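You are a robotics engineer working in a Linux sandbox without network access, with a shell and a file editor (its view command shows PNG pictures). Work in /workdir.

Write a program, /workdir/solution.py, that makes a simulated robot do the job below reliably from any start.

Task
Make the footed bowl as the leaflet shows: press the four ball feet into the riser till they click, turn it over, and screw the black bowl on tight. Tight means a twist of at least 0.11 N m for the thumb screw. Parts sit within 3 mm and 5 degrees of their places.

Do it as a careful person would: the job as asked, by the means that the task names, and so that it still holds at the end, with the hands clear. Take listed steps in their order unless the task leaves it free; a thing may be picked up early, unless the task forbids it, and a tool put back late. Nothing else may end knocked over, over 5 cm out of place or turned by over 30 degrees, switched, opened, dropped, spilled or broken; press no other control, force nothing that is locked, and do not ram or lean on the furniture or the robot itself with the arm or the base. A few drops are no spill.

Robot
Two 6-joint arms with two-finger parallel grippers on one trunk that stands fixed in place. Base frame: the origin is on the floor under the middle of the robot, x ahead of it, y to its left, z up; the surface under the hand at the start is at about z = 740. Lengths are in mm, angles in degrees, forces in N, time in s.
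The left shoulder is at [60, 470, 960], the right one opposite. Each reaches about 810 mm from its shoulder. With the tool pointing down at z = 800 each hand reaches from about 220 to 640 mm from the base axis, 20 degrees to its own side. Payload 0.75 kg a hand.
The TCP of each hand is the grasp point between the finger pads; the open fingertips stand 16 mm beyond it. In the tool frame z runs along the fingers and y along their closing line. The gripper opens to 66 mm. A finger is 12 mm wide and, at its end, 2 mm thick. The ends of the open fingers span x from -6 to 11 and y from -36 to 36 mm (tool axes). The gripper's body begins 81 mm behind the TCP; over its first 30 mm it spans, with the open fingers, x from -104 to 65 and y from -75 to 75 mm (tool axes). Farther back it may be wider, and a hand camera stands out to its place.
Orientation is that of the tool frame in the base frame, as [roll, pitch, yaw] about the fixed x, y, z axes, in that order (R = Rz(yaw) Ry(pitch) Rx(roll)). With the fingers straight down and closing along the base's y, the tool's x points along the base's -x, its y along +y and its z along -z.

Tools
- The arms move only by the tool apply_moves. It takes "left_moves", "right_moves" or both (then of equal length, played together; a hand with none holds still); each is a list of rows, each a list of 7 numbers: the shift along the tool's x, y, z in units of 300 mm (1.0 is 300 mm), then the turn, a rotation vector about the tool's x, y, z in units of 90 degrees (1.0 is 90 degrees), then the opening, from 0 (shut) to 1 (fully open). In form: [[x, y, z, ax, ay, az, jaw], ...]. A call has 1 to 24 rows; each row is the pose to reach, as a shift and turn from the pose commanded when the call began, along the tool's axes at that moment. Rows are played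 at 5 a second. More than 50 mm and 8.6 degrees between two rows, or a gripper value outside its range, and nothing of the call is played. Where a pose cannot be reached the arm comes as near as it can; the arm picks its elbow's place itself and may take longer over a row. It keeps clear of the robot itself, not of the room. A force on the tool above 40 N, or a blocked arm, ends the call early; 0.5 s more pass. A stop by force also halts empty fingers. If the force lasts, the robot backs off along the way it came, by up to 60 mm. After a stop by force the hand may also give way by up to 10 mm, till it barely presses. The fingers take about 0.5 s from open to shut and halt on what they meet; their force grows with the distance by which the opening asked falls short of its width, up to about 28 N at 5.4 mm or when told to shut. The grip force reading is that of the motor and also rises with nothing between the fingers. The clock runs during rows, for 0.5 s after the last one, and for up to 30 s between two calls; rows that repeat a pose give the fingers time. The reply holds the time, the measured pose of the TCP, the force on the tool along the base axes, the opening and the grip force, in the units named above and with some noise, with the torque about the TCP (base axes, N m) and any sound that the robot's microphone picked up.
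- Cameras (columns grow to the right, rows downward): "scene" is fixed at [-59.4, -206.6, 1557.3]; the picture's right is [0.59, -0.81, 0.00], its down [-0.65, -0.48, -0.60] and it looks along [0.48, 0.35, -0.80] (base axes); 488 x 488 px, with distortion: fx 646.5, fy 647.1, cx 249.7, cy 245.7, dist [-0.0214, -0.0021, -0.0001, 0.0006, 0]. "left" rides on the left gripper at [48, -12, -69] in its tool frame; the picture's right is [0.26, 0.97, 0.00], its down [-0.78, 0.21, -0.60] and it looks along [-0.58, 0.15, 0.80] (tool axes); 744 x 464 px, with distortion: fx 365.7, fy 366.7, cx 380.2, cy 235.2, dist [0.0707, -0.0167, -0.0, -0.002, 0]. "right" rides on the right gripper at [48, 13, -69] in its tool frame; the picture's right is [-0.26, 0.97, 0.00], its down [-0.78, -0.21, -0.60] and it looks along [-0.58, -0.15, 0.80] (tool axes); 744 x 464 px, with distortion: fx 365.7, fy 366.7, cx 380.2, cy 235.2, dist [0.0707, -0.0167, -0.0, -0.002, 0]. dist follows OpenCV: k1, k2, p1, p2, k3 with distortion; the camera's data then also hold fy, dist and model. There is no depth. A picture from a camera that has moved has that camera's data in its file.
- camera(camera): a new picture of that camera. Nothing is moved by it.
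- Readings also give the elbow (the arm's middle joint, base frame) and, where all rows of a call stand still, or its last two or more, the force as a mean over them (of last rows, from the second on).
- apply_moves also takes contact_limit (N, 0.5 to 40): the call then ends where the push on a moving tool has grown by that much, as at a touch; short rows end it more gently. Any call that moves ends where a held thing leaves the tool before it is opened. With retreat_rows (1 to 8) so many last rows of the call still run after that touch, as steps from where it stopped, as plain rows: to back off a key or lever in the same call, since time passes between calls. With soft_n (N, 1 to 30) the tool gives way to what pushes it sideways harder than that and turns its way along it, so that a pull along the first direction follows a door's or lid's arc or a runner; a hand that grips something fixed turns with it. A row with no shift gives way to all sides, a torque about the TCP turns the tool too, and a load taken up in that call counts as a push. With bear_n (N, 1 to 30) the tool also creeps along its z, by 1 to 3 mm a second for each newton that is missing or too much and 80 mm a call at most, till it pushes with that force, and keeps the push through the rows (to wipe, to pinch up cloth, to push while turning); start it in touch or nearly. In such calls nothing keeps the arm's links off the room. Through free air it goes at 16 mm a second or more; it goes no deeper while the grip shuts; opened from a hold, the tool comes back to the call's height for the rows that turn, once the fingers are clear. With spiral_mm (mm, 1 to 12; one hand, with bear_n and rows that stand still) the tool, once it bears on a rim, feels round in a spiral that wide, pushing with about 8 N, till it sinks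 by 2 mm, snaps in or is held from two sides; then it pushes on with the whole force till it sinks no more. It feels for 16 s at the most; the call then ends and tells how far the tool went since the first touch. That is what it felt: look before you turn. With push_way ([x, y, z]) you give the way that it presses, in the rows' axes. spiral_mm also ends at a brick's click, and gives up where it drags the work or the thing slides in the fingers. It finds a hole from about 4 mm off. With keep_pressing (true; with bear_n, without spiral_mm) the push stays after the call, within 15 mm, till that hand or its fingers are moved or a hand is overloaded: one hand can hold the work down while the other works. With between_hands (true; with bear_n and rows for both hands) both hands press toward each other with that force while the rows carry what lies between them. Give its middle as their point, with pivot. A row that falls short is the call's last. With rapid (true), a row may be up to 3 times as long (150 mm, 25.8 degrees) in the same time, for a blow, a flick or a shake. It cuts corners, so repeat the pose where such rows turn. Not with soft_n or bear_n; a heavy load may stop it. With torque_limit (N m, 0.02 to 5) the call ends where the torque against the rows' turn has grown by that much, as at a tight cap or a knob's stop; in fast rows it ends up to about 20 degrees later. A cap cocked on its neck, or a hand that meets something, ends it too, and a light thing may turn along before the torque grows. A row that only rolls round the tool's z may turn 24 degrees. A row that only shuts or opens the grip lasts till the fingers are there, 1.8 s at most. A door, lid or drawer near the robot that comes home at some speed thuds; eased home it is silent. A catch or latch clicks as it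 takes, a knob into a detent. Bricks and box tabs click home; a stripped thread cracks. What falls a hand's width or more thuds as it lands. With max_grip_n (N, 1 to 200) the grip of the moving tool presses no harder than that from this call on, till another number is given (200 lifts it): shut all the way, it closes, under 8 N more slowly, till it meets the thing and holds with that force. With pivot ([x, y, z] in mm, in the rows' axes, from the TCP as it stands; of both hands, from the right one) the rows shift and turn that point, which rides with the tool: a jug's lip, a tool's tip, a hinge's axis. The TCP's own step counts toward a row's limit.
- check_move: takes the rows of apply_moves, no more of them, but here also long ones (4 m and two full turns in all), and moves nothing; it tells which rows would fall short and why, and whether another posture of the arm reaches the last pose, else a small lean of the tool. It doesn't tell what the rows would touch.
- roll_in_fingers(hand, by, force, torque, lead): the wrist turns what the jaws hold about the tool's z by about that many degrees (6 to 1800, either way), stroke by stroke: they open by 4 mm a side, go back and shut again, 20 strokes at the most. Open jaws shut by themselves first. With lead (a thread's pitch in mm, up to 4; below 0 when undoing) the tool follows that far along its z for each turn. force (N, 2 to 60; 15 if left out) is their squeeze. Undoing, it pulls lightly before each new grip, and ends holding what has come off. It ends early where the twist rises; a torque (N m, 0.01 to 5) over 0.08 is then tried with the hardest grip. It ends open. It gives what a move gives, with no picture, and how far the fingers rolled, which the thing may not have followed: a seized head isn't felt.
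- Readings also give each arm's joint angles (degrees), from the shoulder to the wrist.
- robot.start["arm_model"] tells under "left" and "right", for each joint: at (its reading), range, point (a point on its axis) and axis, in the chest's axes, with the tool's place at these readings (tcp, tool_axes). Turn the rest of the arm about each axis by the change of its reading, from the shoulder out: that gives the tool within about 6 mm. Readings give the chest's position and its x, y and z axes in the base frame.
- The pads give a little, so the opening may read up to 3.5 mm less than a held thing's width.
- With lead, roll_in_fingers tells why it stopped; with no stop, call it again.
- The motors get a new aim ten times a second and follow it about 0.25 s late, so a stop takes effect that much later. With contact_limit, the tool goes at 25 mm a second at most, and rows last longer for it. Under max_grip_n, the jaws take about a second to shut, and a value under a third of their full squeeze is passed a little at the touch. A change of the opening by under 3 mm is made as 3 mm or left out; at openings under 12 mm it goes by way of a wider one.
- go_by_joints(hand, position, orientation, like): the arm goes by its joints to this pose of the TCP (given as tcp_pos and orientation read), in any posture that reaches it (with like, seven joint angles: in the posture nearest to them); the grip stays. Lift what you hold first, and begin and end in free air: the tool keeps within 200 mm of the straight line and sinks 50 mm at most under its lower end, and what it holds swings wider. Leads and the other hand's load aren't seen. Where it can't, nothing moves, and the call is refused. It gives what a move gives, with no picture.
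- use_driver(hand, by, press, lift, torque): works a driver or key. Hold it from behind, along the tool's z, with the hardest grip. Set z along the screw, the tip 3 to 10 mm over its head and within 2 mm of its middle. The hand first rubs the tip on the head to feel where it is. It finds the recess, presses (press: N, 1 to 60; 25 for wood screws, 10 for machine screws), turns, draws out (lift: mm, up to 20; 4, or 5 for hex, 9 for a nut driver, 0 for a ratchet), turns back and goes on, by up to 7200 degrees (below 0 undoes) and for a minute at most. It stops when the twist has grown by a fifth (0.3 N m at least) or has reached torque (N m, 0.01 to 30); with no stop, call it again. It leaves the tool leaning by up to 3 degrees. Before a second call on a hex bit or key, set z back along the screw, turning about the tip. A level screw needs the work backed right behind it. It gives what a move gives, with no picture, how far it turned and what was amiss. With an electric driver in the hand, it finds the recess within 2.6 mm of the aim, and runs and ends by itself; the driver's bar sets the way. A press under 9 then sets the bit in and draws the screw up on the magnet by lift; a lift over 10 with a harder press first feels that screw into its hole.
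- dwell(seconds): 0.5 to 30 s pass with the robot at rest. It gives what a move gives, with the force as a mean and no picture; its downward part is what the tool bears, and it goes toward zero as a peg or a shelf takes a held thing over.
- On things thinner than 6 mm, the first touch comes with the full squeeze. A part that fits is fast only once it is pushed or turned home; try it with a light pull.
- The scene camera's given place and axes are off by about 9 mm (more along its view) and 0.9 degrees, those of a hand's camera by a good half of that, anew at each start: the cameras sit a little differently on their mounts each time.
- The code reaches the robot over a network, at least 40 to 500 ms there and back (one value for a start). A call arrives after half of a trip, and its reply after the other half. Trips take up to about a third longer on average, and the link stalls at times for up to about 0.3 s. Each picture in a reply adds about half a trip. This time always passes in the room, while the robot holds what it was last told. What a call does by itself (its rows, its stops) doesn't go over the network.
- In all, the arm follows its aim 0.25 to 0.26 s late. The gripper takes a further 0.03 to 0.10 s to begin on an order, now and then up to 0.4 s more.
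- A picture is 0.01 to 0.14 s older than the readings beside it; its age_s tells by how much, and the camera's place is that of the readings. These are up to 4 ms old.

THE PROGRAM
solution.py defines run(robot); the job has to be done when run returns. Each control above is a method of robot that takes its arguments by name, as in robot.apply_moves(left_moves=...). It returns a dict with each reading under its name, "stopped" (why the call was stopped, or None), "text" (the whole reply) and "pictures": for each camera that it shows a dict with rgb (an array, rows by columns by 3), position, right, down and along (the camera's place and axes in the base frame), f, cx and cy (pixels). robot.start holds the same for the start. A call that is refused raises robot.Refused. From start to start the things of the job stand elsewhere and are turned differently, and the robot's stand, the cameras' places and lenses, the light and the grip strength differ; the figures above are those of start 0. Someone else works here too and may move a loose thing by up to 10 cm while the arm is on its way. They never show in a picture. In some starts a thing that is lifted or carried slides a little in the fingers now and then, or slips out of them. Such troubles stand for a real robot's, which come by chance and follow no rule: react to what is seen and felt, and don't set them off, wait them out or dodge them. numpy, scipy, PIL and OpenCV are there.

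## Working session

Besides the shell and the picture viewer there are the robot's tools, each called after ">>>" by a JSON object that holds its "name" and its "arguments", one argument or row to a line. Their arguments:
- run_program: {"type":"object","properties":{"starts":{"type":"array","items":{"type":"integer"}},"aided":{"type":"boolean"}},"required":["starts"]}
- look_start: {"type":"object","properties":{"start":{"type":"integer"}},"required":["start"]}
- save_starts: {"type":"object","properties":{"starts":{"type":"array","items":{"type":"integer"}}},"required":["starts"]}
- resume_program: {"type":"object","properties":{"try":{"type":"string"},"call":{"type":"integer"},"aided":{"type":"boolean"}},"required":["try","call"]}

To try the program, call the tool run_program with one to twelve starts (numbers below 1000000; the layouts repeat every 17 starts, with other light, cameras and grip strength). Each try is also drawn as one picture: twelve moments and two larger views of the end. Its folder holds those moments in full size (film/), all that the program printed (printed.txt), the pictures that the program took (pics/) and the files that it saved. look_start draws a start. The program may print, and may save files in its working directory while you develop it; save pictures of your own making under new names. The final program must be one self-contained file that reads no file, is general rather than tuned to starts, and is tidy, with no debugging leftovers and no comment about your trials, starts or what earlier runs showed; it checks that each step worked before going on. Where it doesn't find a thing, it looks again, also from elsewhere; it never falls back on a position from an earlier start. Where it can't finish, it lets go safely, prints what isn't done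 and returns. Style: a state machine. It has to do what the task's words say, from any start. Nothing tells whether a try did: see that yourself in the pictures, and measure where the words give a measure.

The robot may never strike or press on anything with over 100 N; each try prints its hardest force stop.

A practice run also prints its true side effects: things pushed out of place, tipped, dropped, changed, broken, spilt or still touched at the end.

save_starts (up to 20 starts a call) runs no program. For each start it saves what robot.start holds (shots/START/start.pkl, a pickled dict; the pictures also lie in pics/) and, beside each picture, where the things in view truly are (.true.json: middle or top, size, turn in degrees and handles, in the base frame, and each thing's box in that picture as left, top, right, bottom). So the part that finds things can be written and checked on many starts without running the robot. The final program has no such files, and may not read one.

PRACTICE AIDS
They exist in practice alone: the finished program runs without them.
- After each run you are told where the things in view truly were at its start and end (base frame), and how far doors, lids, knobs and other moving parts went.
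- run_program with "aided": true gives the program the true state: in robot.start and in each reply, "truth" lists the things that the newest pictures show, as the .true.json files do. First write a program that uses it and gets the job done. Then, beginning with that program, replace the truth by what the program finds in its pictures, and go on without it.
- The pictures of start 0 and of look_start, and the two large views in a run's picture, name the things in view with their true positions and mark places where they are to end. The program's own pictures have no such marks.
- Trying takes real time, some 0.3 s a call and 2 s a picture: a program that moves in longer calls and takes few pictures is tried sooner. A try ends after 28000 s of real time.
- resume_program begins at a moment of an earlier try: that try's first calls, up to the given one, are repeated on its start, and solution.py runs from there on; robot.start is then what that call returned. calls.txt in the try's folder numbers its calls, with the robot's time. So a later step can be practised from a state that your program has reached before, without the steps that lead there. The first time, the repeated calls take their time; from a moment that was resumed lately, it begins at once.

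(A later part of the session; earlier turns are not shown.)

View /workdir/tmp/a.png

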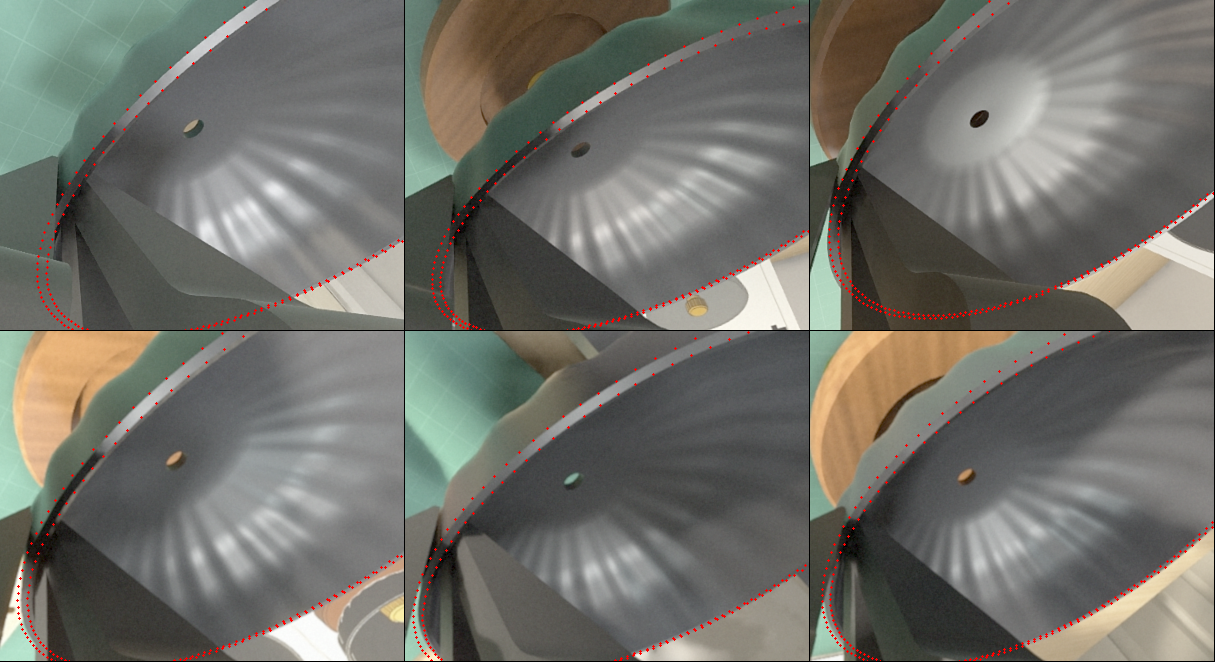

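```bash
cd /workdir; wc -l parts/*.py; cat parts/10_base.py parts/20_view.py
```

```text
   200 parts/10_base.py
   220 parts/20_view.py
   139 parts/30_things.py
   111 parts/32_riser.py
   123 parts/34_bowl.py
   335 parts/40_arm.py
   212 parts/50_room.py
   996 parts/60_job.py
  2336 total
"""Build the footed bowl: feet into the riser, riser turned over, bowl screwed on.

Lengths are in mm and angles in degrees.  The hand cameras are calibrated on the
grid of the cutting mat and on the fingertips while the job runs, and every
grasp and fit is aimed by a fresh picture.
"""
import copy  #dev
import traceback  #dev
from dataclasses import dataclass
from enum import Enum, auto

import cv2
import numpy as np
from scipy import ndimage
from scipy.optimize import least_squares
from scipy.spatial.transform import Rotation

# ---------------------------------------------------------------- dimensions

TABLE_Z = 740.0
MAT_Z = 749.0
GRID_PITCH = 20.0
BALL_R = 12.1
PIN_R = 4.0
PIN_END = 21.7                  # from the ball's middle to the end of its pin
RISER_R = 55.0
RISER_H = 18.0
RISER_CHAMFER = 1.0
SOCKET_RING = 38.0
SOCKET_R = 4.4
BORE_R = 3.4
SEATED = 11.0                   # from the riser's face to the middle of a fitted ball
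STANDING_TOP = MAT_Z + BALL_R + SEATED + RISER_H
SEAT_DEPTH = 3.0
BOWL_R = 68.0
BOWL_H = 50.0
BOWL_WALL = 2.5
BOWL_FLOOR = 46.0               # under its rim
BOWL_HOLE_R = 3.6
BOWL_ON_RISER = STANDING_TOP - SEAT_DEPTH + BOWL_H
HEAD_R = 13.0
HEAD_H = 14.0
SCREW_H = 34.0
HEAD_SHAPE = [(11, 0), (13, 2), (13, 14)]       # radius, depth under its top
SCREW_TOP = 787.0               # of its head, in its holder
SCREW_SET = BOWL_ON_RISER - BOWL_FLOOR + 27.0   # the same, set in the riser
SCREW_TRAVEL = 6.0              # from there till it is tight

SHOULDER = {"left": np.array([60.0, 470.0, 960.0]), "right": np.array([60.0, -470.0, 960.0])}
HANDED = {"left": -1.0, "right": 1.0}
UPPER_ARM = np.array([60.0, 0.0, 300.0])
FOREARM = 299.7
HAND = 199.7
JOINT_LOW = np.array([-170.0, -100.0, 32.0, -170.0, -100.0, -170.0])
JOINT_HIGH = np.array([170.0, 66.0, 172.0, 170.0, 121.0, 170.0])
FULL_OPEN = 66.0
UP = np.array([0.0, 0.0, 1.0])


class Setback(Exception):
    """A step did not work; it may be tried again."""


# ------------------------------------------------------------------ geometry

def rot_x(angle):
    c, s = np.cos(np.radians(angle)), np.sin(np.radians(angle))
    return np.array([[1, 0, 0], [0, c, -s], [0, s, c]])


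def rot_y(angle):
    c, s = np.cos(np.radians(angle)), np.sin(np.radians(angle))
    return np.array([[c, 0, s], [0, 1, 0], [-s, 0, c]])


def rot_z(angle):
    c, s = np.cos(np.radians(angle)), np.sin(np.radians(angle))
    return np.array([[c, -s, 0], [s, c, 0], [0, 0, 1]])


def turn(vector):
    """The rotation matrix of a rotation vector."""
    return cv2.Rodrigues(np.radians(np.asarray(vector, float)))[0]


def turn_of(matrix):
    """The rotation vector of a rotation matrix."""
    return Rotation.from_matrix(matrix).as_rotvec(degrees=True)


def length(v):
    return np.linalg.norm(v, axis=-1)


def span(a, b):
    """The level distance between points."""
    return length((a - b)[..., :2])


def unit(v):
    v = np.asarray(v, float)
    return v / np.maximum(length(v), 1e-12)[..., None]


def angle_between(a, b):
    return np.degrees(np.arccos(np.clip(np.sum(unit(a) * unit(b), -1), -1, 1)))


def swing(a, b):
    """The smallest rotation that takes direction a to direction b."""
    return turn(unit(np.cross(a, b)) * angle_between(a, b))


def bearing(v):
    return np.degrees(np.arctan2(v[1], v[0]))


def level(heading):
    """The level unit vector(s) with that heading."""
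    a = np.radians(heading)
    return np.stack([np.cos(a), np.sin(a), np.zeros_like(a)], -1)


def at_height(point, z):
    return np.array([point[0], point[1], z], float)


def across(axis):
    """Two unit vectors at right angles to an axis and to each other."""
    u = unit(np.cross(axis, [1.0, 0, 0] if abs(axis[0]) < 0.8 else [0, 1.0, 0]))
    return u, np.cross(axis, u)


def ring(axis, count):
    """Unit vectors evenly spread round an axis."""
    u, v = across(unit(axis))
    a = np.arange(count)[:, None] * 2 * np.pi / count
    return np.cos(a) * u + np.sin(a) * v


def tool_axes(heading, lean=0.0, roll=0.0):
    """Fingers down, leaning toward the heading; with no roll the camera is on the low side."""
    return rot_z(heading) @ rot_y(180 - lean) @ rot_z(roll)


# ---------------------------------------------------------------- kinematics

def linkage(side, q):
    """TCP, tool axes, elbow and wrist for six joint angles."""
    s = HANDED[side]
    waist = rot_z(s * q[0])
    elbow = SHOULDER[side] + waist @ rot_y(q[1]) @ UPPER_ARM
    fore = waist @ rot_y(q[1] + q[2] - 90)
    wrist = elbow + FOREARM * fore[:, 0]
    axes = fore @ rot_x(s * q[3]) @ rot_y(q[4]) @ rot_x(s * q[5]) @ rot_y(90)
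    return wrist + HAND * axes[:, 2], axes, elbow, wrist


def jacobian(side, q):
    """Shift (mm) and turn (degrees) of the TCP for a degree of each joint."""
    s = HANDED[side]
    tcp, axes, elbow, wrist = linkage(side, q)
    waist = rot_z(s * q[0])
    fore = waist @ rot_y(q[1] + q[2] - 90) @ rot_x(s * q[3])
    hinges = np.array([s * UP, waist[:, 1], waist[:, 1], s * fore[:, 0], fore[:, 1], s * axes[:, 2]])
    points = np.array([SHOULDER[side], SHOULDER[side], elbow, wrist, wrist, wrist])
    return np.vstack([np.radians(np.cross(hinges, tcp - points).T), hinges.T])


def postures(side, tcp, axes):
    """The elbow-up joint angles, wrist bent either way, that reach a pose."""
    s = HANDED[side]
    wrist = tcp - HAND * axes[:, 2] - SHOULDER[side]
    upper, far = length(UPPER_ARM), length(wrist)
    if not 60 < far < upper + FOREARM:
        return []
    offset = np.degrees(np.arctan2(UPPER_ARM[0], UPPER_ARM[2]))
    lift = np.arccos((upper ** 2 + far ** 2 - FOREARM ** 2) / (2 * upper * far))
    fold = np.arccos((upper ** 2 + FOREARM ** 2 - far ** 2) / (2 * upper * FOREARM))
    heading = bearing(wrist)
    q2 = np.degrees(np.arctan2(length(wrist[:2]), wrist[2]) - lift) - offset
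    q3 = 180 - np.degrees(fold) + offset
    m = (rot_z(heading) @ rot_y(q2 + q3 - 90)).T @ axes @ rot_y(-90)
    return [np.array([s * heading, q2, q3,
                      s * np.degrees(np.arctan2(b * m[1, 0], -b * m[2, 0])),
                      b * np.degrees(np.arccos(np.clip(m[0, 0], -1, 1))),
                      s * np.degrees(np.arctan2(b * m[0, 1], b * m[0, 2]))]) for b in (1, -1)]


def joints_at(side, tcp, axes, near):
    """The joint angles of a pose that lies close to that of the angles `near`."""
    weight = np.array([1, 1, 1, 3, 3, 3.0])
    q = np.array(near, float)
    for _ in range(3):
        p, r = linkage(side, q)[:2]
        miss = np.r_[tcp - p, turn_of(axes @ r.T)] * weight
        j = jacobian(side, q) * weight[:, None]
        q += np.linalg.solve(j.T @ j + 0.01 * np.eye(6), j.T @ miss)
    return q


# ------------------------------------------------------------------ pictures

class View:
    """A picture together with the place and the lens of its camera."""

    def __init__(self, picture):
        self.rgb = np.asarray(picture["rgb"], np.float32)
        self.pos = np.array(picture["position"], float)
        u, _, vt = np.linalg.svd(np.array([picture["right"], picture["down"], picture["along"]], float).T)
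        self.axes = u @ vt
        self.lens = np.array([[picture["f"], 0, picture["cx"]],
                              [0, picture.get("fy", picture["f"]), picture["cy"]], [0, 0, 1.0]])
        self.dist = np.array(picture.get("dist", np.zeros(5)), float)
        self.soft = cv2.GaussianBlur(self.rgb, (0, 0), 1.0)
        self.light = cv2.GaussianBlur(255 * (self.rgb / 255) ** 2.2, (0, 0), 1.0)
        self.fingers = np.zeros(self.rgb.shape[:2], bool)

    def project(self, points):
        c = (np.asarray(points, float) - self.pos) @ self.axes
        depth = np.maximum(c[..., 2], 1e-3)
        x, y = np.clip(c[..., 0] / depth, -1.7, 1.7), np.clip(c[..., 1] / depth, -1.7, 1.7)
        r = x * x + y * y
        k1, k2, p1, p2, k3 = self.dist
        gain = 1 + r * (k1 + r * (k2 + r * k3))
        u = x * gain + 2 * p1 * x * y + p2 * (r + 2 * x * x)
        v = y * gain + p1 * (r + 2 * y * y) + 2 * p2 * x * y
        return np.stack([self.lens[0, 0] * u + self.lens[0, 2], self.lens[1, 1] * v + self.lens[1, 2]], -1)

    def rays(self, pixels):
        pixels = np.asarray(pixels, float)
        flat = cv2.undistortPoints(pixels.reshape(-1, 1, 2), self.lens, self.dist).reshape(pixels.shape)
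        return unit(np.concatenate([flat, np.ones_like(flat[..., :1])], -1)) @ self.axes.T

    def on_level(self, pixels, z):
        """Where the pixels' rays meet the level plane at height z."""
        d = self.rays(pixels)
        return self.pos + d * ((z - self.pos[2]) / np.minimum(d[..., 2], -1e-3))[..., None]

    def pixels_per_mm(self, point):
        return self.lens[0, 0] / max((point - self.pos) @ self.axes[:, 2], 1.0)

    def inside(self, pixels, margin=2):
        h, w = self.rgb.shape[:2]
        u, v = pixels[..., 0], pixels[..., 1]
        return (u >= margin) & (u <= w - 1 - margin) & (v >= margin) & (v <= h - 1 - margin)

    def shows(self, pixels, margin=2):
        """Which pixels lie in the picture and off the hand's own fingers."""
        return self.inside(pixels, margin) & (sample(self.fingers.astype(np.float32), pixels) < 0.5)


def sample(image, pixels):
    """Bilinear values of an image at an array of (column, row) places."""
    flat = np.asarray(pixels, float).reshape(-1, 2)
    planes = image[..., None] if image.ndim == 2 else image
    values = [ndimage.map_coordinates(planes[..., k], flat[:, ::-1].T, order=1, mode="nearest")
              for k in range(planes.shape[2])]
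    return np.stack(values, -1).reshape(np.shape(pixels)[:-1] + image.shape[2:])


def seek_edges(image, pixels, normals, reach):
    """Along each normal, the steepest rise of a grey image or change of a colour one, and its size."""
    steps = np.arange(-reach - 0.5, reach + 0.6, 0.5)
    profile = sample(image, pixels[:, None] + steps[:, None] * normals[:, None])
    slope = profile[:, 2:] - profile[:, :-2]
    if image.ndim == 3:
        slope = length(slope)
    best = np.clip(slope.argmax(1), 1, slope.shape[1] - 2)
    rows = np.arange(len(best))
    a, b, c = (slope[rows, best + k] for k in (-1, 0, 1))
    shift = steps[best + 1] + 0.25 * np.clip((a - c) / np.minimum(a - 2 * b + c, -1e-6), -2, 2)
    return pixels + shift[:, None] * normals, np.where(b >= np.maximum(a, c), b, 0.0)


def mat_mask(view):
    red, green, blue = np.moveaxis(cv2.GaussianBlur(view.rgb, (0, 0), 2.0), -1, 0)
    return (green > 1.1 * red) & (green > 45) & (green > blue) & (blue > 0.65 * green)


# ------------------------------------------------------------ the mat's grid

def grid_lines(view, border):
    """Points on the mat's pale lines, left of y = border: their rays, the normals of the lines' planes, weights."""
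    grey = np.log(view.rgb.mean(2) + 5)
    gx, gy, xx, xy, yy = (ndimage.gaussian_filter(grey, 1.6, order=o)
                          for o in ((0, 1), (1, 0), (0, 2), (1, 1), (2, 0)))
    mat = ndimage.binary_erosion(mat_mask(view) & ~view.fingers, iterations=6)
    if mat.sum() < 3000:
        return None
    spread = np.hypot((xx - yy) / 2, xy)
    ridge, along = spread - (xx + yy) / 2, spread + (xx + yy) / 2
    tilt = 0.5 * np.arctan2(2 * xy, xx - yy) + np.pi / 2
    nx, ny = np.cos(tilt), np.sin(tilt)
    off = (gx * nx + gy * ny) / np.maximum(ridge, 1e-9)
    floor = max(0.0015, 3.5 * np.median(np.abs(xx[mat])))
    rows, cols = np.nonzero(mat & (ridge > floor) & (np.abs(along) < 0.45 * ridge) & (np.abs(off) < 0.6))
    if len(rows) < 150:
        return None
    keep = slice(None, None, len(rows) // 3000 + 1)
    at = rows[keep], cols[keep]
    pixels = np.c_[at[1] + off[at] * nx[at], at[0] + off[at] * ny[at]]
    rays = view.rays(pixels)
    planes = unit(np.cross(rays, view.rays(pixels + np.c_[-ny[at], nx[at]])))
    weight = np.minimum(ridge[at], np.percentile(ridge[at], 70))
    steep = (rays[:, 2] < -0.3) & (view.on_level(pixels, MAT_Z)[:, 1] > border)
    if steep.sum() < 150:
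        return None
    return rays[steep] @ view.axes, planes[steep] @ view.axes, weight[steep] / weight[steep].mean()


def grid_heading(view, lines):
    """The heading of the mat's lines, within 45 degrees of straight ahead."""
    _, planes, weight = lines
    normal = planes @ view.axes.T
    return np.degrees(np.angle(np.sum(weight * np.exp(4j * np.arctan2(-normal[:, 0], normal[:, 1]))))) / 4


def fit_grid(lines, pos, axes, spread):
    """Correct a camera's pose in the grid's frame, given with its covariance.

    Returns the correction (shift, turn) and the covariance left, or None.
    """
    rays, planes, weight = lines
    prior = np.linalg.inv(spread)
    twist = np.zeros(3)
    for scale in (0.15, 0.1, 0.07, 0.05, 0.04, 0.04):
        normal = planes @ (turn(twist) @ axes).T
        runs = (np.abs(normal[:, 1]) < np.abs(normal[:, 0])).astype(int)
        miss = normal[np.arange(len(runs)), runs]
        j = np.radians(np.cross(normal, np.eye(3)[runs]))
        w = weight / (1 + (miss / scale) ** 2) ** 2 / 0.15 ** 2
        hold = np.linalg.inv(spread[3:, 3:])
        twist -= np.linalg.solve(j.T @ (j * w[:, None]) + hold, j.T @ (w * miss) + hold @ twist)
    straight = np.abs(miss) < 0.15
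    if straight.sum() < 120:
        return None
    rays, weight, fixed = rays[straight], weight[straight], 1 - runs[straight]
    rows = np.arange(len(rays))

    d = rays @ (turn(twist) @ axes).T
    slope = d[rows, fixed] / -d[:, 2]
    band = 3 * np.sqrt(spread[2, 2]) + 1
    heights = pos[2] + np.arange(-band, band, 0.25)
    waves = weight * np.exp(2j * np.pi * (pos[fixed] + heights[:, None] * slope) / GRID_PITCH)
    sums = np.stack([waves[:, fixed == k].sum(1) for k in (0, 1)], 1)
    best = np.abs(sums).sum(1).argmax()
    if np.abs(sums[best]).sum() < 0.45 * weight.sum():
        return None
    x = np.r_[-np.angle(sums[best]) * GRID_PITCH / (2 * np.pi), heights[best] - pos[2], twist]

    for scale in (4, 3, 2, 1.5, 1, 1, 0.8, 0.8):
        d = rays @ (turn(x[3:]) @ axes).T
        height = pos[2] + x[2]
        slope = d[rows, fixed] / -d[:, 2]
        miss = (pos[fixed] + x[fixed] + height * slope + GRID_PITCH / 2) % GRID_PITCH - GRID_PITCH / 2
        pull = height * (np.eye(3)[fixed] + slope[:, None] * UP) / -d[:, 2:]
        pixel = length(pull) / 366
        j = np.c_[fixed == 0, fixed == 1, slope, np.radians(np.cross(d, pull))] / pixel[:, None]
        miss = miss / pixel
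        w = weight / (1 + (miss / scale) ** 2) ** 2 / 3.0 ** 2
        known = j.T @ (j * w[:, None]) + prior
        x -= np.linalg.solve(known, j.T @ (w * miss) + prior @ x)
    if np.average(np.abs(miss) < 1.2, weights=weight) < 0.5 or x @ prior @ x > 80:
        return None
    return x, np.linalg.inv(known)


# ---------------------------------------------------------------- fingertips

def fingertip_edges(width):
    """Points on the outline of both fingertips as the hand camera sees it, and the outline's way."""
    points, ways = [], []
    for s in (-1, 1):
        corner = np.array([-1.2, s * width / 2, 16])
        for run, steps, sense in (([10, 0, 0], np.linspace(0.15, 0.8, 8), -s),
                                  ([-7.95, s * 2.2, -22], np.linspace(0.06, 0.8, 10), s)):
            points.append(corner + np.outer(steps, run))
            ways.append(np.tile(sense * unit(run), (len(steps), 1)))
    return np.vstack(points), np.vstack(ways)


def fit_fingertips(view, tcp, axes, width):
    """How far the camera sits from its assumed place on the hand (tool axes), or None."""
    points, ways = fingertip_edges(width)

    def outline(shift):
        return view.project(tcp + (points - shift[..., None, :]) @ axes.T)

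    way = unit(view.project(tcp + (points + ways) @ axes.T) - outline(np.zeros(3)))
    normals = np.c_[-way[:, 1], way[:, 0]]
    bright = view.soft.max(2)
    side, deep = np.arange(-10, 10.1, 1.25), np.arange(-20, 20.1, 2.0)
    shifts = np.stack(np.meshgrid(side, side, deep), -1).reshape(-1, 3) @ (axes.T @ view.axes).T
    pixels, grey = outline(shifts), np.log(bright + 10)
    contrast = np.clip(sample(grey, pixels + 4 * normals) - sample(grey, pixels - 4 * normals), -0.7, 0.7)
    shift = shifts[contrast.mean(1).argmax()]
    for reach in (7, 4, 3):
        edges, size = seek_edges(bright, outline(shift), normals, reach)
        fit = least_squares(lambda s: np.sum((outline(s) - edges) * normals, 1) * (size > 6),
                            shift, loss="cauchy", f_scale=0.7)
        shift = fit.x
    agree = ((np.abs(fit.fun) < 1.2) & (size > 6)).reshape(2, -1).mean(1)
    return shift if agree.min() > 0.8 else None


FINGER_SHAPE = np.array([[9.3, -0.3, 16.5], [-1.8, -0.3, 16.5], [9.3, 2, 16.5], [-10, 1.7, -6], [19, 14, -22],
                         [-24, 5, -42], [27, 3, -45], [26, 22, -42]])
KNUCKLE_SHAPE = np.array([[x, y, z] for x, z in ((30, -42), (30, -62), (-24, -42)) for y in (0, 28)])


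def finger_mask(view, tcp, axes, width):
    """The pixels that the hand's own fingers cover."""
    mask = np.zeros(view.rgb.shape[:2], np.uint8)
    for s in (-1, 1):
        for shape in (FINGER_SHAPE, KNUCKLE_SHAPE):
            corners = view.project(tcp + ((shape + [0, width / 2, 0]) * [1, s, 1]) @ axes.T)
            cv2.fillConvexPoly(mask, cv2.convexHull(corners.astype(np.int32)), 1)
    return mask.astype(bool)
```

```bash
cd /workdir; cat parts/30_things.py parts/32_riser.py
```

```text
# ---------------------------------------------------------------------- feet

def goldness(rgb):
    """About 0.5 on a ball, 0.15 or less on the mat and on wood."""
    green, blue = rgb[..., 1], rgb[..., 2]
    return (green - blue) / (green + blue + 12)


def tint(rgb):
    """How far a colour is from the pale one of a pin: near 0 on it, 0.4 on the mat or a ball."""
    red, green = rgb[..., 0], rgb[..., 1]
    return np.abs(goldness(rgb)) + 2 * np.maximum(green - red, 0) / (green + red + 12) + 0.4 * np.exp(-red / 45)


def gold_spots(view):
    """The middle pixels and radii of the round golden patches in a picture."""
    gold = ndimage.binary_fill_holes((goldness(view.soft) > 0.3) & (view.soft[..., 1] > 30) & ~view.fingers)
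    depth = cv2.distanceTransform(gold.astype(np.uint8), cv2.DIST_L2, 5)
    spots = []
    while depth.max() > 5 and len(spots) < 30:
        row, col = np.unravel_index(depth.argmax(), depth.shape)
        spots.append((np.array([col, row], float), float(depth[row, col])))
        cv2.circle(depth, (int(col), int(row)), int(1.7 * spots[-1][1]), 0, -1)
    return spots


def ball_outline(view, centre, count=48):
    ray = centre - view.pos
    sine = BALL_R / length(ray)
    return view.project(centre + BALL_R * (np.sqrt(1 - sine ** 2) * ring(ray, count) - sine * unit(ray)))


def fit_ball(view, guess, slack=5.0):
    """A ball's middle from its outline, within about `slack` mm of a guess, or None."""
    gold = goldness(view.soft)
    outline, scale = ball_outline(view, guess), view.pixels_per_mm(guess)
    normals = unit(outline - outline.mean(0))
    steps = np.arange(-slack * scale, slack * scale + 1, max(scale / 2, 1))
    shifts = np.stack(np.meshgrid(steps, steps), -1).reshape(-1, 1, 2)
    rim = max(1.5 * scale, 2) * normals
    drop = np.clip(sample(gold, outline + shifts - rim) - sample(gold, outline + shifts + rim), -0.2, 0.25)
    pixel = view.project(guess) + shifts[drop.mean(1).argmax(), 0]
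    centre = view.pos + view.rays(pixel) * length(guess - view.pos)
    for image, reach in ((gold, 2.5 * scale + 2), (gold, scale + 2), (view.light[..., 2], 2.5)):
        outline = ball_outline(view, centre)
        edges, size = seek_edges(-image if image is gold else image, outline, normals, reach)
        usable = view.shows(edges + 2 * normals) & (size > (0.015 if image is gold else 0.7))
        usable &= sample(gold, edges - rim) > sample(gold, edges + rim) + 0.08
        if usable.sum() < 16:
            return None
        fit = least_squares(lambda c: np.sum((ball_outline(view, c) - edges) * normals, 1)[usable],
                            centre, loss="cauchy", f_scale=0.5)
        centre = fit.x
    agree = normals[usable][np.abs(fit.fun) < 1.0]
    return centre if len(agree) >= 16 and length(agree.mean(0)) < 0.65 else None


def has_ball(view, centre):
    return bool(np.median(goldness(sample(view.soft, view.project(centre + 8 * ring(centre - view.pos, 16))))) > 0.3)


def pin_scores(view, centre, ways, edge, pale):
    """How well the picture shows a pin, pale or in shade, along each way, judged `edge` pixels off its outline."""
    ray = unit(centre + 17 * ways - view.pos)
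    side = unit(np.cross(ways, ray))
    tilt = np.cross(side, ways)
    tilt *= -np.sign(np.sum(ways * ray, 1) * np.sum(tilt * ray, 1))[:, None]
    points, normals = [], []
    for s in (-1, 1):
        for reach in (13.5, 15.5, 17.5, 19.5):
            points.append(reach * ways + s * PIN_R * side)
            normals.append(s * side)
    for a in np.radians([45, 75, 105, 135]):
        points.append((PIN_END - 0.3) * ways + (PIN_R - 0.4) * (np.cos(a) * side + np.sin(a) * tilt))
        normal = unit(np.cross(np.cos(a) * tilt - np.sin(a) * side, ray))
        normals.append(normal * np.sign(np.sum(normal * ways, 1))[:, None])
    points, normals = centre + np.stack(points, 1), np.stack(normals, 1)
    step = normals * edge / view.pixels_per_mm(centre)
    inner, outer = view.project(points - step), view.project(points + step)
    pin, around = sample(view.soft, inner), sample(view.soft, outer)
    if pale:
        contrast = np.log1p(np.maximum(tint(around) - tint(pin), 0) / 0.02) * np.clip((0.3 - tint(pin)) / 0.15, 0, 1)
    else:
        contrast = np.log1p(length(np.log((around + 10) / (pin + 10))) / 0.1) * (pin[..., 0] > 0.9 * pin[..., 1])
    sight = unit(points - view.pos)
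    hidden = ((length(np.cross(sight, centre - view.pos)) < BALL_R + 0.3) & (np.sum((points - centre) * sight, -1) > 0)
              | ~view.shows(inner))
    parts = np.where(hidden, 0.15, contrast).reshape(len(ways), 3, 4).mean(2)
    return np.sqrt(parts).mean(1) ** 2


def find_pin(sights, ways, pale=True):
    """The way in which a pin points, from (view, ball's middle) pairs and ways to start from, and its score."""
    for edge, spread in ((None, 7.0), (1.8, 2.5), (1.3, 0.8), (1.3, 0.0)):
        scores = np.mean([np.sqrt(pin_scores(view, centre, ways, edge or max(view.pixels_per_mm(centre), 2), pale))
                          for view, centre in sights], 0) ** 2
        best = ways[scores.argmax()]
        steps = np.radians(spread) * np.linspace(-1.5, 1.5, 11)[:, None]
        u, v = across(best)
        ways = unit(best + (steps * u)[:, None] + steps * v).reshape(-1, 3)
    return best, scores.max()


def resting_ways():
    """The ways in which the pin of a foot on a level surface can point."""
    return np.array([np.sin(np.radians(tilt)) * level(heading) - np.cos(np.radians(tilt)) * UP
                     for tilt in (66, 81, 92, 110, 125, 140, 155, 168, 179) for heading in np.arange(0, 360, 6.0)])


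def gold_things(views, room, known=()):
    """The middles of the golden things besides the known ones; their heights tell feet from the screw."""
    golds = [goldness(view.soft) for view in views]

    def votes(point):
        cast = []
        for view, gold in zip(views, golds):
            spokes = ring(point - view.pos, 12)
            inner, outer = view.project(point + 8 * spokes), view.project(point + 19 * spokes)
            if view.shows(inner).all() and length(point - view.pos) < 480 and not room.hides(view.pos, point):
                cast.append((view.pos, np.clip(sample(gold, inner) - sample(gold, outer), -0.1, 0.25).mean() - 0.1))
        return cast

    def support(guess):
        point, cast = guess
        return sum(vote for eye, vote in cast
                   if all(length(np.cross(unit(point - eye), other - eye)) > 18 for other in found))

    found, guesses = list(known), []
    for view in views:
        for pixel, radius in gold_spots(view):
            for z in (room.floor(view.on_level(pixel, MAT_Z + BALL_R)) + BALL_R, SCREW_TOP - HEAD_H / 2):
                point = view.on_level(pixel, z)
                if 7 < radius / view.pixels_per_mm(point) < 19 and room.within_work(point):
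                    guesses.append((point, votes(point)))
    while guesses and support(best := max(guesses, key=support)) > 0.06:
        found.append(best[0])
    return found[len(known):]


# --------------------------------------------------------------------- riser

def redness(rgb):
    red, green = rgb[..., 0], rgb[..., 1]
    return (red - green) / (red + green + 20)


def level_grid(middle, reach, step):
    """Points of a level square grid round a point."""
    steps = np.arange(-reach, reach + step / 2, step)
    return middle + np.stack(np.meshgrid(steps, steps, [0.0]), -1).reshape(-1, 3)


def drum_outline(view, top, radius, height, count=48):
    """The outline of an upright cylinder with the middle of its top face at `top`, and its outward normals."""
    spokes = ring(UP, count)
    points = top[..., None, :] + radius * spokes
    wall = np.sum((view.pos - points) * spokes, -1) > 0
    return points - height * wall[..., None] * UP, spokes


def find_drum(views, places, likeness, radius, height, margin):
    """The one of these places for the top of an upright cylinder that suits the pictures best, and its score."""
    total, seen = np.zeros((len(places), 36)), np.zeros((len(places), 36))
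    for view in views:
        image = likeness(view.soft)
        points, spokes = drum_outline(view, places, radius, height, 36)
        inner, outer = view.project(points - margin * spokes), view.project(points + margin * spokes)
        shown = view.shows(inner) & view.shows(outer) & (length(points - view.pos) < 450)
        total += (sample(image, inner) - sample(image, outer)) * shown
        seen += shown
    scores = (total / np.maximum(seen, 1)).mean(1)
    return places[scores.argmax()], scores.max()


def find_riser(views, places):
    return find_drum(views, places, lambda rgb: np.clip(redness(rgb), -0.06, 0.06) / 0.12, RISER_R, RISER_H, 5)


def hole_edges(view, middle, radius, reach, count=16):
    """Where a dark hole's rim shows on the level face through `middle`, and which of these points are sound."""
    spokes = ring(UP, count)
    rim = view.project(middle + radius * spokes)
    normals = unit(view.project(middle + (radius + 0.1) * spokes) - rim)
    grey = np.sqrt(view.light[..., 0])
    edges, size = seek_edges(grey, rim, normals, reach * view.pixels_per_mm(middle) + 1)
    face = sample(grey, view.project(middle + (radius + 2.5) * spokes))
    return view.on_level(edges, middle[2]), view.shows(edges, 4) & (size > 0.03 * face)


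def fit_hole(view, guess, radius):
    """The middle of a dark hole in a level face, within 3 mm of a guess, or None."""
    middle = guess
    for reach in (2.5, 1.2):
        edges, sound = hole_edges(view, middle, radius, reach, 24)
        if sound.sum() < 13:
            return None
        fit = least_squares(lambda c: np.r_[length(edges[sound, :2] - c[:2]) - c[2], c[2] - radius],
                            [*middle[:2], radius], loss="cauchy", f_scale=0.2)
        middle = at_height(fit.x, guess[2])
    return middle if np.sum(np.abs(fit.fun) < 0.5) >= 12 and abs(fit.x[2] - radius) < 0.9 else None


def socket_places(top, heading):
    return top[..., None, :] + SOCKET_RING * level(heading + np.arange(4) * 90.0)


def fit_riser(view, guess, slack=12.0):
    """The middle of the riser's top face from its outline, or None."""
    top, score = find_riser([view], level_grid(guess, slack, 3.0))
    if score < 0.25:
        return None
    for reach in (5.0, 2.0):
        points, spokes = drum_outline(view, top, RISER_R, RISER_H, 72)
        points[:, 2] += np.where(points[:, 2] < top[2], RISER_CHAMFER, -RISER_CHAMFER)
        outline = view.project(points)
        way = unit(view.project(points + np.cross(UP, spokes)) - outline)
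        normals = np.c_[-way[:, 1], way[:, 0]]
        normals *= np.sign(np.sum(normals * (view.project(points + spokes) - outline), 1))[:, None]
        edges, size = seek_edges(view.light[..., 1] - view.light[..., 0], outline, normals,
                                 reach * view.pixels_per_mm(top) + 1)
        usable = view.shows(edges, 4) & (size > 1.0)
        if usable.sum() < 24:
            return None
        fit = least_squares(lambda s: np.sum((view.project(points + [*s, 0]) - edges) * normals, 1)[usable],
                            np.zeros(2), loss="cauchy", f_scale=0.7)
        top = top + [*fit.x, 0]
    return top if np.sum(np.abs(fit.fun) < 1.5) >= 24 else None


def balls_on(view, top):
    """The middles of the balls that lie or sit on the riser's upper face."""
    spots = [(view.on_level(pixel, top[2] + BALL_R), radius) for pixel, radius in gold_spots(view)]
    return [ball for ball, radius in spots if span(ball, top) < RISER_R and radius > 9 * view.pixels_per_mm(ball)]


def socket_heading(view, top):
    """The heading from the riser's middle to a socket, from the holes and the balls on its face, or None."""
    headings = np.arange(0, 90, 0.5)
    middles = socket_places(top, headings[:, None])[:, :, None]

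    def contrast(image, centres, spokes, radii):
        inner, outer = (view.project(centres + radius * spokes) for radius in radii)
        return ((sample(image, inner) - sample(image, outer)) * view.shows(outer)).mean(2)

    holes = -contrast(np.log(view.soft[..., 0] + 10), middles, ring(UP, 12), (3.0, 6.5))
    balls = 3 * contrast(goldness(view.soft), middles + SEATED * UP, ring(top - view.pos, 12), (10.5, 14.0))
    scores = ndimage.gaussian_filter1d(np.clip(np.maximum(holes, balls), 0, 1.2).sum(1), 2, mode="wrap")
    return headings[scores.argmax()] if scores.max() > 1.0 else None
```

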